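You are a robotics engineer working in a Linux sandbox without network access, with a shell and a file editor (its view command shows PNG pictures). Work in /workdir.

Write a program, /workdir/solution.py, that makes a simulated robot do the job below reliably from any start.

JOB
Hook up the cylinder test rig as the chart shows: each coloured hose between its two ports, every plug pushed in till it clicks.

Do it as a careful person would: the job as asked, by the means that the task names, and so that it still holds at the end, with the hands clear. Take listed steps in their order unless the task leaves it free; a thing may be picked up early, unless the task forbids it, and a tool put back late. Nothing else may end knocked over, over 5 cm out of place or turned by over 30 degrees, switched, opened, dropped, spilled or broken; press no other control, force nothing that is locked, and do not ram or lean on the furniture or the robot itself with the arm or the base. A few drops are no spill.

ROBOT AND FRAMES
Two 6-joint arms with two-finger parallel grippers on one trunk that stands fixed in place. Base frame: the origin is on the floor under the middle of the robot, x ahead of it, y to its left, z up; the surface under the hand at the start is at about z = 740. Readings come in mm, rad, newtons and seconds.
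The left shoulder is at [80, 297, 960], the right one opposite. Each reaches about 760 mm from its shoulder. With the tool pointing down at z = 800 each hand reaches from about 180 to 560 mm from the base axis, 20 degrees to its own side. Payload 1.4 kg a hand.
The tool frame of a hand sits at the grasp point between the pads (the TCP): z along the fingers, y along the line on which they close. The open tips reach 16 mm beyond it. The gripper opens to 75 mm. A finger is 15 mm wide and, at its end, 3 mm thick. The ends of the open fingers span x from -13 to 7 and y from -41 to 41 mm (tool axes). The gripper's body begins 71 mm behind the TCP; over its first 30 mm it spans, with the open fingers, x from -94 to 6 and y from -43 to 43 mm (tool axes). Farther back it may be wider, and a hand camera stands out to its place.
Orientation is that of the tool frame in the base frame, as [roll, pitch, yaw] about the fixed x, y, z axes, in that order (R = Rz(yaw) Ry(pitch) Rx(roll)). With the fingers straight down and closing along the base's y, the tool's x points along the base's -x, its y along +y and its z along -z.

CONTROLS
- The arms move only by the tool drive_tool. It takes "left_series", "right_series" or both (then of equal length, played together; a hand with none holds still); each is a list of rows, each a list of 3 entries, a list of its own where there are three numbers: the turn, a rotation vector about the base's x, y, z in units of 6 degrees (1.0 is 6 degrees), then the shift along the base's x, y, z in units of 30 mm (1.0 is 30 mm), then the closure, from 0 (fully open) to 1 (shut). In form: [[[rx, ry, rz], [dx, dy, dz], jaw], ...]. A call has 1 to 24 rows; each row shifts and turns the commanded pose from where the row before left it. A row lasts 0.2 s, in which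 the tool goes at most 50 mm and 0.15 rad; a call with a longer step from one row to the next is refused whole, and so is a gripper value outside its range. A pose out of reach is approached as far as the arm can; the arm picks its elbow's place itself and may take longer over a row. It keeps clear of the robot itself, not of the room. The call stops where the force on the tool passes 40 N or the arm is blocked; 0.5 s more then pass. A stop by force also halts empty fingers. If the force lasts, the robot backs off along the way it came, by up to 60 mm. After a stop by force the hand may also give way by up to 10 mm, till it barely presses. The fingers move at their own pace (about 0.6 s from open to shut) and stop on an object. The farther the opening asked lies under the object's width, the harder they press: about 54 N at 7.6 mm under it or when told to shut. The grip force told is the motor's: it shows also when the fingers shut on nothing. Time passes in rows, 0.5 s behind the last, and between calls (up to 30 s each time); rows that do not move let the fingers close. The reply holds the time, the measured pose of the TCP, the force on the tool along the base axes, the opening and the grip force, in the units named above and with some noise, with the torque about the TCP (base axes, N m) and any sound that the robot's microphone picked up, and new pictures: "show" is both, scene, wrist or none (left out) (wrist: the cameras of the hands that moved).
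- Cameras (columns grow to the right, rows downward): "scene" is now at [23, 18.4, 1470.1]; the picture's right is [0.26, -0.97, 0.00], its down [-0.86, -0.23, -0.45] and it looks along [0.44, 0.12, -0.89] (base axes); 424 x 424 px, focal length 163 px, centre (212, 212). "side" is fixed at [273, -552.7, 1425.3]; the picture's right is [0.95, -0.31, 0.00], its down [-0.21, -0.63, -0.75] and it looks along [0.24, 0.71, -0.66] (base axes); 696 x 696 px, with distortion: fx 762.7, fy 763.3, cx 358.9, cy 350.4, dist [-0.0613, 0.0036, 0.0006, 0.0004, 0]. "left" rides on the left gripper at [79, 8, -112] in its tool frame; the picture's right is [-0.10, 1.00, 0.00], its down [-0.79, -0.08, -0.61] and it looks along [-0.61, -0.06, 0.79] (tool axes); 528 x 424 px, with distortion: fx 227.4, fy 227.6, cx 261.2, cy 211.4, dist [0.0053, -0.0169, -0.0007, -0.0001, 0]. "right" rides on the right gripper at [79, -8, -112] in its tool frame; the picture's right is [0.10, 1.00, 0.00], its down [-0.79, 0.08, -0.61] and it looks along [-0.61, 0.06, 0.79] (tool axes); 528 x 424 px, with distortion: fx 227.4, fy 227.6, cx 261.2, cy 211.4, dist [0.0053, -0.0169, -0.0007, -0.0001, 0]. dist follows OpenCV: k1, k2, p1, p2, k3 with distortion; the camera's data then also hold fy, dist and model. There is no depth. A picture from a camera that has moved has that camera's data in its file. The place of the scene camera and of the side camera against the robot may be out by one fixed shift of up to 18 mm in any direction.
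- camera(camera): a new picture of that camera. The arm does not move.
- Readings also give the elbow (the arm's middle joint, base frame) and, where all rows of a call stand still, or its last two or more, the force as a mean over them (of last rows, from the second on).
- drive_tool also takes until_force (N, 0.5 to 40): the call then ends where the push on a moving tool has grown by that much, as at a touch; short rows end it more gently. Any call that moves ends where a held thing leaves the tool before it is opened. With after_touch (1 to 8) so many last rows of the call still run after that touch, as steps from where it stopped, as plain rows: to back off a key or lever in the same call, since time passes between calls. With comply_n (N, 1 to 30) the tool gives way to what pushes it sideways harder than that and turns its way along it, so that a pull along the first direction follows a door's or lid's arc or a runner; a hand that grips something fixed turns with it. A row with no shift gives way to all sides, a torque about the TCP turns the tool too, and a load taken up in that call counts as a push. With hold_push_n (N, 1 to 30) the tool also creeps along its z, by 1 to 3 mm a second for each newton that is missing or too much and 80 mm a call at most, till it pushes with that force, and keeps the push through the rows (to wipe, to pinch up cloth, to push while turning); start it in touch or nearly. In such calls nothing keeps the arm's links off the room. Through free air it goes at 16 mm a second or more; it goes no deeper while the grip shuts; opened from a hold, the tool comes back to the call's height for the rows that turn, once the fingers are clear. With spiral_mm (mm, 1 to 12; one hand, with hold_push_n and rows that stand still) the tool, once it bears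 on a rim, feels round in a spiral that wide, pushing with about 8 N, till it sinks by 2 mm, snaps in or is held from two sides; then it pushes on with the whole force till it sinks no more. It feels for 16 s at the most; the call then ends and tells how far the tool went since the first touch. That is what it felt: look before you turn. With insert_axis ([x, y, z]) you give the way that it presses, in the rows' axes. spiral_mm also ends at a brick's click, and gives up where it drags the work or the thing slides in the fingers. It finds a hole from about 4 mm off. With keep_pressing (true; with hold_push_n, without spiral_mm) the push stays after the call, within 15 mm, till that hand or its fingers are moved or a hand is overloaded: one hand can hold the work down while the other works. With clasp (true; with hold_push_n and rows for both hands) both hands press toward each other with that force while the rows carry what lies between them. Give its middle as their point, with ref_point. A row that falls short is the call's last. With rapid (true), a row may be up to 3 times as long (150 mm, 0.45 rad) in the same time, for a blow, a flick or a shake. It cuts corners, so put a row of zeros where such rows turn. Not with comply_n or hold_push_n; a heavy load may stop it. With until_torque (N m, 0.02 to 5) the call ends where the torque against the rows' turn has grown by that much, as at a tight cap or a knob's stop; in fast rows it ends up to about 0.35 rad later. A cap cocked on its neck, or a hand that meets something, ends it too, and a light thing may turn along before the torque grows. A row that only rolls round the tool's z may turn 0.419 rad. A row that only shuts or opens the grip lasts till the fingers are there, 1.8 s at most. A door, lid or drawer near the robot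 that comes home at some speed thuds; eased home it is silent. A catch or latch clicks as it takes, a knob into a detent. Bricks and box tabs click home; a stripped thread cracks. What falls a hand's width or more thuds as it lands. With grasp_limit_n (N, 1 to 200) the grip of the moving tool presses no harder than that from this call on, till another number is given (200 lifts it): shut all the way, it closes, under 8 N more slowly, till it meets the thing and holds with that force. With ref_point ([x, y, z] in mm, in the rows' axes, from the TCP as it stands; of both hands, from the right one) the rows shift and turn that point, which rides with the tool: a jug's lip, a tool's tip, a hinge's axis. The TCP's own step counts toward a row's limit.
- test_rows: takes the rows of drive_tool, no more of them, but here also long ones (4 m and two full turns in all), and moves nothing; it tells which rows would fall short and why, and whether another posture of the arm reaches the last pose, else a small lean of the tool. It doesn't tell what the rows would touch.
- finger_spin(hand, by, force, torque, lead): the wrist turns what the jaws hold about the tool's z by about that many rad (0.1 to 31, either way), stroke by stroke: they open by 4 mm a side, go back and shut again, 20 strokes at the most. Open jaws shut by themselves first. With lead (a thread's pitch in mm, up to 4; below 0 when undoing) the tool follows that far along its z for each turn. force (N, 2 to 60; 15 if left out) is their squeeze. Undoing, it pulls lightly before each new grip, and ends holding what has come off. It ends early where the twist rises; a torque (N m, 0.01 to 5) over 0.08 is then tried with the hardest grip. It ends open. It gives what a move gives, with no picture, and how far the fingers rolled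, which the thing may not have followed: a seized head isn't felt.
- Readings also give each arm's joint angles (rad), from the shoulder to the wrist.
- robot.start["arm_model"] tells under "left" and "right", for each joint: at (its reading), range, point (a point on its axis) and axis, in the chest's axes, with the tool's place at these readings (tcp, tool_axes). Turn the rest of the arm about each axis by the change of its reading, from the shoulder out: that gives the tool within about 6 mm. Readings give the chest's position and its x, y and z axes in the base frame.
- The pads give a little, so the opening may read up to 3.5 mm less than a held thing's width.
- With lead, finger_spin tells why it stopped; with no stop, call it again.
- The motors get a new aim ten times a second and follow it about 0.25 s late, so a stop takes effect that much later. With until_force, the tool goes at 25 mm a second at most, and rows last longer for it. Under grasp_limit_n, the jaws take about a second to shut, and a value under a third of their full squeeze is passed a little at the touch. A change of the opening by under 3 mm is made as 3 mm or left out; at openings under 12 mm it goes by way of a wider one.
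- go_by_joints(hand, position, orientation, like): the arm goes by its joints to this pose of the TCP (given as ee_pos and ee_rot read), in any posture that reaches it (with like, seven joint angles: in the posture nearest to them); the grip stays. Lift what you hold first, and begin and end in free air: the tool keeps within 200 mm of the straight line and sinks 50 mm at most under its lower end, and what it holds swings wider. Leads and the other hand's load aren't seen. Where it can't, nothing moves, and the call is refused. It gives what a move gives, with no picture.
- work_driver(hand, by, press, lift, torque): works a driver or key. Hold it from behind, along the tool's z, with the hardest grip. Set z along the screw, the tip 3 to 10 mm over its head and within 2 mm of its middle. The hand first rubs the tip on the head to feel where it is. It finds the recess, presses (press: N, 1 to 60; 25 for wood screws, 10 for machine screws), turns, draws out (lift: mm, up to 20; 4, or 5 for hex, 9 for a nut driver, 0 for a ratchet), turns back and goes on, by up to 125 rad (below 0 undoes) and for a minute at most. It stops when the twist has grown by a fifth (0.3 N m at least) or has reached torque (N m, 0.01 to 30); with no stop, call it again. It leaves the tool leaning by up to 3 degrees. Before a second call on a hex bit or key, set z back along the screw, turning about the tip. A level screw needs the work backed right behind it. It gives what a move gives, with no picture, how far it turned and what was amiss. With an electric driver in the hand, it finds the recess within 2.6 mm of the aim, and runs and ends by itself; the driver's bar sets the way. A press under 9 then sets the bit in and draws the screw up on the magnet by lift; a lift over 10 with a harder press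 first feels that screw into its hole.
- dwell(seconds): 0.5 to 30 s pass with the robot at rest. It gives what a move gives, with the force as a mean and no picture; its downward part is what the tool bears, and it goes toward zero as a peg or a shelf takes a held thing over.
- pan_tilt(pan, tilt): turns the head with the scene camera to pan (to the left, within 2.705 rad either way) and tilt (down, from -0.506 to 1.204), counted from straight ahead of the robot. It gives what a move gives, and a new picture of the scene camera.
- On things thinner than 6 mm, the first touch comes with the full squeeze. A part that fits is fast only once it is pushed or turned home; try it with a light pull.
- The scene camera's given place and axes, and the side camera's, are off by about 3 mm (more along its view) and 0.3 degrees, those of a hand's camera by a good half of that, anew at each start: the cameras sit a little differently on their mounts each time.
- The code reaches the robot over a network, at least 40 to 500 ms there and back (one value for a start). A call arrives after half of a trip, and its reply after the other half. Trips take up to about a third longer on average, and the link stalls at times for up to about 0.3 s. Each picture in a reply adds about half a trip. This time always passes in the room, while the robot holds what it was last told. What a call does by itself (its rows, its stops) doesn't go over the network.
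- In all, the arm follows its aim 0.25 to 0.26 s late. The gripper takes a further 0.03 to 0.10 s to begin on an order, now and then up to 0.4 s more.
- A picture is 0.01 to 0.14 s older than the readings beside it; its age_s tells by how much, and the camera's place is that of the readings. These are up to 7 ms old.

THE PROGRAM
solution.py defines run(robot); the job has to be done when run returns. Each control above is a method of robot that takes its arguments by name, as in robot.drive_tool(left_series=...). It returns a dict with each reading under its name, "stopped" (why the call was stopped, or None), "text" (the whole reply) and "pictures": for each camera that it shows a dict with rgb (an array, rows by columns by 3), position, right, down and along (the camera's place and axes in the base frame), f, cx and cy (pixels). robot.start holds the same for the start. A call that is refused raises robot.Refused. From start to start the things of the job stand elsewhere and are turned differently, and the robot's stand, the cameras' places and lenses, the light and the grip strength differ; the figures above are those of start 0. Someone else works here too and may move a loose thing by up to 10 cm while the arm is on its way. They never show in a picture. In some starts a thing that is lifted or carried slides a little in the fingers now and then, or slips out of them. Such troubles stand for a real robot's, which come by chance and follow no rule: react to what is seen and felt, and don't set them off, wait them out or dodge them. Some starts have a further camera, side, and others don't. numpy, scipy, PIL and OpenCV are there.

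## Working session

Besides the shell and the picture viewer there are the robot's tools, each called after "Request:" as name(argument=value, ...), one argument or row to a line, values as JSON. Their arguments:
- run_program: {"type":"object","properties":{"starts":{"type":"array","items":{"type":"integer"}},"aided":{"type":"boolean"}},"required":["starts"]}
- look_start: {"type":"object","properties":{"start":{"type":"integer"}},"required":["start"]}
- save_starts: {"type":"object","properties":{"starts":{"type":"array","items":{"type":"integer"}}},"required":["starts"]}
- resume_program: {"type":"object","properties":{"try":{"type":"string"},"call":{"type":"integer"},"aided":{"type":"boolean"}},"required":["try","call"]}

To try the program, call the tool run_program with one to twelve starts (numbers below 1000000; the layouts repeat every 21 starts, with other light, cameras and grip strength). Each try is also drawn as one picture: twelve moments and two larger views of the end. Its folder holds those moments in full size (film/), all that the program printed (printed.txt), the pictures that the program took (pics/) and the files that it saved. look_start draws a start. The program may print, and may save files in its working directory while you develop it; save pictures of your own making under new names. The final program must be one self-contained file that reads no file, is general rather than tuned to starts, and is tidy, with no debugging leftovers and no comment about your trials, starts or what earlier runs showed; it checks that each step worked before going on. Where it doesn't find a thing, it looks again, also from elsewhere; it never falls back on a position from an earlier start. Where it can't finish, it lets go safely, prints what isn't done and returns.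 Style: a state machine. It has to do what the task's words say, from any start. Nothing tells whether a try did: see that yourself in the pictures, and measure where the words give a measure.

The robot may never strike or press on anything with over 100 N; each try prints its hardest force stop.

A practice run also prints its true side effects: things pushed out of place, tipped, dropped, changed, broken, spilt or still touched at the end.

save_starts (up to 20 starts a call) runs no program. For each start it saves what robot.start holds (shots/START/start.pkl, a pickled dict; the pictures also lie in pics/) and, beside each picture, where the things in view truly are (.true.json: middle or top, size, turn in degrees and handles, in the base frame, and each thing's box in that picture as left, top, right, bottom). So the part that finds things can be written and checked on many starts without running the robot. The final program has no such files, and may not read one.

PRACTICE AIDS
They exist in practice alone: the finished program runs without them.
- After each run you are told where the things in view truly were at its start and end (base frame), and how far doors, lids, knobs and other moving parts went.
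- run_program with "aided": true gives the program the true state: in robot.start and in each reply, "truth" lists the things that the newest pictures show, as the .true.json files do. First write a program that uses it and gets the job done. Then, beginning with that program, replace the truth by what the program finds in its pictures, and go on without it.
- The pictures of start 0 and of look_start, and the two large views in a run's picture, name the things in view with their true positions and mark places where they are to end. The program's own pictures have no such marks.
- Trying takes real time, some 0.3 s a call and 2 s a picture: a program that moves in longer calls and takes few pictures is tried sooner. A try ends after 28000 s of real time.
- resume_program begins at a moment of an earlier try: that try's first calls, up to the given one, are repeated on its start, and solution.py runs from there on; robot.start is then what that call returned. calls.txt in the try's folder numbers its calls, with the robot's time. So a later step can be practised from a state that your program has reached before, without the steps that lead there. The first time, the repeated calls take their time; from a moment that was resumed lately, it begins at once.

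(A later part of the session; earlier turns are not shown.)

```bash
cd /workdir/src; cat p3_hoses.py
```

```text
# ---------------------------------------------------------------- hoses and plugs in the pictures

HOSE_RADIUS, SLEEVE_RADIUS, SLEEVE_HALF, TIP = 3.0, 7.5, 11.0, 25.0    # TIP: from the middle of the sleeve
SEATED_X = PORT_X - SLEEVE_HALF
TAPE_Y = (320.0, -308.0)    # the yellow lines that bound the work place
CELL = 2.0
TABLE = np.stack(np.meshgrid(np.arange(-370, 5, CELL), np.arange(-430, 430, CELL), [3.5], indexing='ij'), -1)[:, :, 0]


def colour_maps(rgb):
    """For each hose colour, how much each pixel looks like it; the wood of the table sets the white balance."""
    level = np.log(cv2.GaussianBlur(rgb, (0, 0), 0.6) + 4)
    rg, gb = level[..., 0] - level[..., 1], level[..., 1] - level[..., 2]
    wood = (rg > 0.03) & (rg < 0.4) & (gb > 0.2) & (gb < 0.6) & (rgb[..., 0] > 80)
    if wood.sum() > 5000:
        rg = rg + np.float32(np.clip(0.23 - np.median(rg[wood]), -0.1, 0.2))
        gb = gb + np.float32(np.clip(0.40 - np.median(gb[wood]), -0.15, 0.15))
    lit = ramp(rgb.max(2), 12, 24)
    return {'red': lit * ramp(rg, 0.5, 0.8) * ramp(gb, 0.9, 0.7),
            'yellow': lit * ramp(rg, -0.1, 0.0) * ramp(gb, 0.58, 0.85) * ramp(rg - 0.12 * gb, 0.27, 0.19),
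            'green': lit * ramp(rg, 0.05, -0.3) * ramp(gb, 0.22, 0.35),
            'blue': lit * ramp(gb, 0.1, -0.2) * ramp(gb - 0.7 * rg, -0.07, -0.15)}


def top_view(views, colour, surface):
    """A colour map of a surface as from above, each place taken mostly from the view that shows it best."""
    weights = [view.shows(surface) * (300 / norm(surface - view.place)) ** 12 for view in views]
    seen = sum(weight * sample(view.colours[colour], view.pixels(surface)) for weight, view in zip(weights, views))
    is_tape = (np.abs(surface[..., 1:2] - TAPE_Y).min(-1) < 13) & (colour == 'yellow')
    return np.float32(seen / (sum(weights) + 1e-9) * ~is_tape)


def trace(colour_map, surface):
    """The longest line of colour in a top view, bridging short gaps, or None."""
    colour = cv2.GaussianBlur(colour_map, (0, 0), 1.0)
    cost = (1 + 0.3 * ramp(colour, 1.0, 0.4) + 6 * ramp(colour, 0.3, 0.1)).ravel()
    cells, places = np.arange(colour.size).reshape(colour.shape), TABLE.reshape(-1, 3)
    inner = cells[2:-2, 2:-2].ravel()
    steps = [a * cells.shape[1] + b for a, b in ((0, 1), (1, 0), (1, 1), (1, -1), (1, 2), (2, 1), (1, -2), (2, -1))]
    starts, ends = np.tile(inner, len(steps)), np.concatenate([inner + step for step in steps])
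    graph = coo_matrix((norm(places[starts] - places[ends]) * (cost[starts] + cost[ends]) / 2, (starts, ends)),
                       (colour.size, colour.size)).tocsr()
    end = ((colour > 0.3) * cv2.GaussianBlur(np.minimum(colour, 0.5), (0, 0), 20)).argmax()
    for _ in range(2):
        way, previous = dijkstra(graph, directed=False, indices=end, return_predecessors=True)
        end = (5 * norm(places - places[end]) - way).argmax()
    path = [end]
    while previous[path[-1]] >= 0:
        path.append(previous[path[-1]])
    return resample(surface.reshape(-1, 3)[path], 3.0) if len(path) > 25 else None


def spot_on(line, index, reach=4):
    """The point of a line with its direction there: x, y, z, yaw, tilt."""
    near = line[max(index - reach, 0):index + reach + 1]
    return np.r_[near.mean(0), yaw_of(near[-1] - near[0]), 0]


def plug_at_end(line):
    """The middle of the sleeve at the last end of a line, and the way its plug points."""
    yaw = yaw_of(line[-11:].mean(0) - line[-20:-12].mean(0))
    return np.r_[line[-11:].mean(0)[:2] - 2 * heading(yaw)[:2], SLEEVE_RADIUS, yaw, 0]


def find_hose(view, colour, spot):
    """The place of the hose beside this spot, or None."""
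    shifts, turns = (a.ravel() for a in np.meshgrid(np.arange(-20, 20.1, 0.5), np.arange(-32, 33, 4) * DEG))
    middles, yaws = spot[:3] + shifts[:, None] * heading(spot[3] + np.pi / 2), spot[3] + turns
    points = (middles[:, None, None] + np.arange(-15, 16, 3)[:, None, None] * heading(yaws)[:, None, None]
              + np.arange(-4, 4.1)[:, None] * heading(yaws + np.pi / 2)[:, None, None])
    scores = sample(view.colours[colour], view.pixels(points)).mean(1) @ [0.4, 0.7, 0.9, 1, 1, 1, 0.9, 0.7, 0.4] / 7
    best = (scores - (shifts / 60) ** 2).argmax()
    return np.r_[middles[best], yaws[best], 0] if scores[best] > 0.35 else None


def plug_axes(plug):
    return Rotation.from_euler('ZY', [plug[3], -plug[4]]).as_matrix()


def plug_scores(view, colour, middles, yaws):
    """How well level plugs at these places, pointing these ways, explain the picture."""
    ahead, sight = heading(yaws), middles - view.place
    aside, facing = np.cross(ahead, sight), np.abs((ahead * sight).sum(1))
    cap, aside = SLEEVE_RADIUS * facing / norm(aside), aside / norm(aside)[:, None]

    def share(along, across, past_cap, prior=0.0):
        along = np.array(along) + past_cap * np.sign(along) * cap[:, None]
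        pixels = view.pixels(middles[:, None] + along[..., None] * ahead[:, None]
                             + np.array(across)[:, None] * aside[:, None])
        free = sample(view.free, pixels)
        return ((sample(view.colours[colour], pixels) * free).sum(1) + prior) / (free.sum(1) + 0.5 + prior)

    return (0.8 * share([-8, -8, -8, 0, 0, 0, 8, 8, 8], [-5, 0, 5] * 3, 0) + 0.2 * share([-8, 8], [0, 0], 0.7)
            - 0.7 * share([-9, 0, 9] * 2, [-10.5] * 3 + [10.5] * 3, 0)
            - 0.5 * share([15, 15, 15, 21, 27], [-5, 0, 5, 0, 0], 1, 0.3)
            - 0.5 * share([-15, -15, -22, -22], [-7, 7, -7.5, 7.5], 0.7)
            + 0.4 * share([-26, -31, -36, -42], [0] * 4, 0, 0.3))


def find_plug(view, colour, plug, within):
    """The plug that lies on the table near this one, or None."""
    for reach, swing, count in ((within, 40 * DEG, int(within / 1.5) + 1), (3, 10 * DEG, 5)):
        shifts = np.linspace(-reach, reach, count)
        tried = plug[:4] + np.stack(np.meshgrid(shifts, shifts, 0, np.linspace(-swing, swing, 9)), -1).reshape(-1, 4)
        scores = plug_scores(view, colour, tried[:, :3], tried[:, 3])
        plug = np.r_[tried[scores.argmax()], 0]
    plug, quality = fit_plug(view, colour, plug, np.diag(np.array([8, 8, 1.0, 0.2, 0.03]) ** -2))
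    say('   plug', colour, deg(plug), 'score %.2f quality %.2f' % (scores.max(), quality))  # dev
    return plug if scores.max() > 0.6 and quality > 0.3 else None


def sleeve_outline(view, plug, count=64):
    """Points on the outline of a sleeve in the plug's own frame, their pixels and the outward normals there."""
    rims = np.vstack([np.c_[np.full(36, end), SLEEVE_RADIUS * circle(36)] for end in (-SLEEVE_HALF, SLEEVE_HALF)])
    pixels = view.pixels(plug[:3] + rims @ plug_axes(plug).T)
    hull = cv2.convexHull(pixels.astype(np.float32), returnPoints=False).ravel()
    ring = np.c_[rims, pixels][np.r_[hull, hull[0]]]
    run = np.r_[0, np.cumsum(norm(np.diff(ring[:, 3:], axis=0)))]
    before, at, after = (np.stack([np.interp(((np.arange(count) + 0.5) * run[-1] / count + shift) % run[-1], run, column)
                                   for column in ring.T], 1) for shift in (-0.5, 0, 0.5))
    normals = (after - before)[:, [4, 3]] * [1, -1]
    normals *= np.sign(((at[:, 3:] - at[:, 3:].mean(0)) * normals).sum()) / norm(normals)[:, None]
    return at[:, :3], at[:, 3:], normals


def find_sleeve_edges(view, colour, plug, reach):
    """Outline points of a sleeve, the pixels at which its colour ends, and the normals there."""
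    points, pixels, normals = sleeve_outline(view, plug)
    steps = np.arange(-reach - 2, reach + 2.01, 0.5)
    across = pixels[:, None] + steps[:, None] * normals[:, None]
    profile, coloured = sample(view.soft, across), sample(view.colours[colour], across)
    contrast, fall, steps = norm(profile[:, 6:-2] - profile[:, 2:-6]), coloured[:, :-8] - coloured[:, 8:], steps[4:-4]
    best, rows = (contrast * np.clip(fall, 0, 0.6) * np.exp(-0.5 * (steps / reach) ** 2)).argmax(1), np.arange(len(points))
    for _ in range(2):
        best = np.clip(best, 1, len(steps) - 2)
        best = best + np.argmax([contrast[rows, best + k] for k in (-1, 0, 1)], 0) - 1
    best = np.clip(best, 1, len(steps) - 2)
    found = pixels + (steps[best] + 0.5 * peak_offset(contrast, best))[:, None] * normals
    good = (fall[rows, best] > 0.35) & (contrast[rows, best] > 0.1)
    return points[good], found[good], normals[good]


def fit_plug(view, colour, guess, certainty, reaches=(4, 3, 2, 2)):
    """Moves a plug till its sleeve fits the picture; also gives the share of its outline that does."""
    plug = guess.copy()
    for reach in reaches:
        points, pixels, normals = find_sleeve_edges(view, colour, plug, reach)

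        def misses(tried):
            return ((view.pixels(tried[:3] + points @ plug_axes(tried).T) - pixels) * normals).sum(1)

        for _ in range(3):
            miss = misses(plug)
            slope = np.stack([(misses(plug + step) - miss) / 0.01 for step in 0.01 * np.eye(5)], 1)
            weights = 1 / (1 + (miss / (0.4 * reach)) ** 2) ** 2
            plug = plug - np.linalg.solve(slope.T @ (slope * weights[:, None]) + certainty,
                                          slope.T @ (weights * miss) + certainty @ (plug - guess))
    return plug, weights.sum() / 64


@dataclass(eq=False)
class Hose:
    """One hose of the chart, and what is known of it."""
    colour: str
    ports: tuple                # in the order in which they are plugged
    side: int                   # of the arm that plugs it: 1 left, -1 right
    length: float               # between the middles of its sleeves
    slant: float                # from straight out of its first port: friction still holds its free end there
    sliding_slant: float        # the same while that end slides, as it does when the first plug is put in
    line: np.ndarray = None     # from its first plug to its second
    hidden: np.ndarray = None   # the points of its line on which something lies
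    plugs: list = None
    seated: int = 0
    failures: int = 0

    def seat(self, which=0):
        """The middle of the sleeve of a plug that is home."""
        return np.array([SEATED_X, PORT_Y[self.ports[which]], PORT_Z])

    def locate(self, views):
        """Finds the hose and its plugs in pictures from above; from a port, it slopes down to the table."""
        slope = (1 + np.cos(np.pi * ramp(norm((TABLE - self.seat())[..., :2]), 0, 260))) / 2
        surface = TABLE + self.seated * slope[..., None] * (PORT_Z - TABLE[0, 0, 2]) * UP
        colour_map = top_view(views, self.colour, surface)
        line = self.line = trace(colour_map, surface)
        if line is None:
            return
        if np.diff(norm(line[[0, -1]] - self.seat()) if self.seated else -self.side * line[[0, -1], 1]) < 0:
            line = line[::-1]
        self.hidden = line[sample(colour_map, (line - TABLE[0, 0])[:, [1, 0]] / CELL) < 0.3]
        if self.seated:
            line = resample(np.vstack([self.seat(), line[norm(line - self.seat()).argmin() + 8:]]), 3.0)

        def fitted_at_end(toward):
            rough = plug_at_end(toward)
            return find_plug(max(views, key=lambda v: v.shows(rough[:3]) / norm(rough[:3] - v.place)), self.colour, rough, 12)

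        plugs = [np.r_[self.seat(), 0, 0] if self.seated else fitted_at_end(line[::-1]), fitted_at_end(line)]
        missing = self.length + 17 * (2 - self.seated) - 3.0 * len(line)
        if missing > 15 * (2 - self.seated):    # the robot's platform or a loop hides one end
            end = 1 if self.seated else min((0, 1), key=lambda k: (plugs[k] is not None, line[-k, 0]))
            toward = line[::2 * end - 1]
            beyond = toward[-1] + missing * heading(spot_on(toward, len(toward) - 9, 8)[3])
            line, plugs[end] = resample(np.vstack([toward, beyond]), 3.0)[::2 * end - 1], None
        self.line = line
        self.plugs = [plug_at_end(line[::2 * end - 1]) if plug is None else plug for end, plug in enumerate(plugs)]

    def found(self):
        return self.line is not None and 3.0 * len(self.line) < self.length + 90

    def covers(self, other):
        return other is not self and len(other.hidden) > 0 and gaps(other.hidden, self.line).min() < 4

    def track(self):
        """Its places on the table: the first plug's tip and sleeve, the hose, the second plug's sleeve and tip."""
        first, second = (flat(plug) + np.exp(1j * plug[3]) * np.array([TIP, 0]) for plug in self.plugs)
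        return np.r_[first, flat(self.line[np.linspace(12, len(self.line) - 13, 26).astype(int)]), second[::-1]]

    def slant_of(self, way):
        return np.angle(-way) * self.side

    def slants(self):
        """The slants at which its free end may be laid."""
        return self.slant + np.arange(0, -22, -3) * DEG

    def landing(self, slant):
        """Where its second plug lies, and the way it points, when the first is home and it is bent to this slant."""
        way = -np.exp(1j * self.side * slant)
        return flat(self.seat()) + (self.length * (1 - slant ** 2 / 10) - 5) * way, -np.exp(1.55j * self.side * slant)

    def arch(self, slant):
        """Its line from its first port to its second plug at this slant: a beam that is bent at its end."""
        run = np.arange(0, self.length, 3.0)
        bend = 1.6 * slant * (1 - ramp(run, self.length, 20) ** 2)
        line = self.seat() - 3.0 * np.cumsum(heading(self.side * bend), 0)
        line[:, 2] = HOSE_RADIUS + (PORT_Z - HOSE_RADIUS) * (1 + np.cos(np.pi * ramp(run, 0, 220))) / 2
        return line

    def loop(self):
        """Its line when both plugs are home."""
        pace = 2 * np.sqrt(self.length ** 2 - norm(self.seat(0) - self.seat(1)) ** 2) - 30
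        return curve(self.seat(0), [-pace, 0, -40], self.seat(1), [pace, 0, 40])

    def balls(self):
        """Points along the hose with its radius there, which is more where it is not known well."""
        if self.seated == 2:
            return np.c_[self.line, 8 + 12 * ramp(self.line[:, 0], -50, -140)]
        inner = self.line[9 * (1 - self.seated):-9]
        balls = [np.c_[inner, HOSE_RADIUS + 7 * ramp(inner[:, 2], 4, 15)]]
        for plug in self.plugs:
            along = np.arange(-18, 23, 2.5)
            radii = np.where(np.abs(along) < 7, SLEEVE_RADIUS, np.where(np.abs(along) < 10, 6, HOSE_RADIUS))
            balls.append(np.c_[plug[:3] + along[:, None] * heading(plug[3]), radii])
        return np.vstack(balls)


def chart():
    """The hoses as the chart shows them, in the order in which they are plugged."""
    return [Hose('green', ('1', 'B'), -1, 308, 47 * DEG, 34 * DEG),
            Hose('yellow', ('OUT', 'P'), 1, 308, 47 * DEG, 34 * DEG),
            Hose('blue', ('2', 'A'), -1, 438, 70 * DEG, 66 * DEG),
            Hose('red', ('AIR', 'IN'), 1, 308, 47 * DEG, 34 * DEG)]
```

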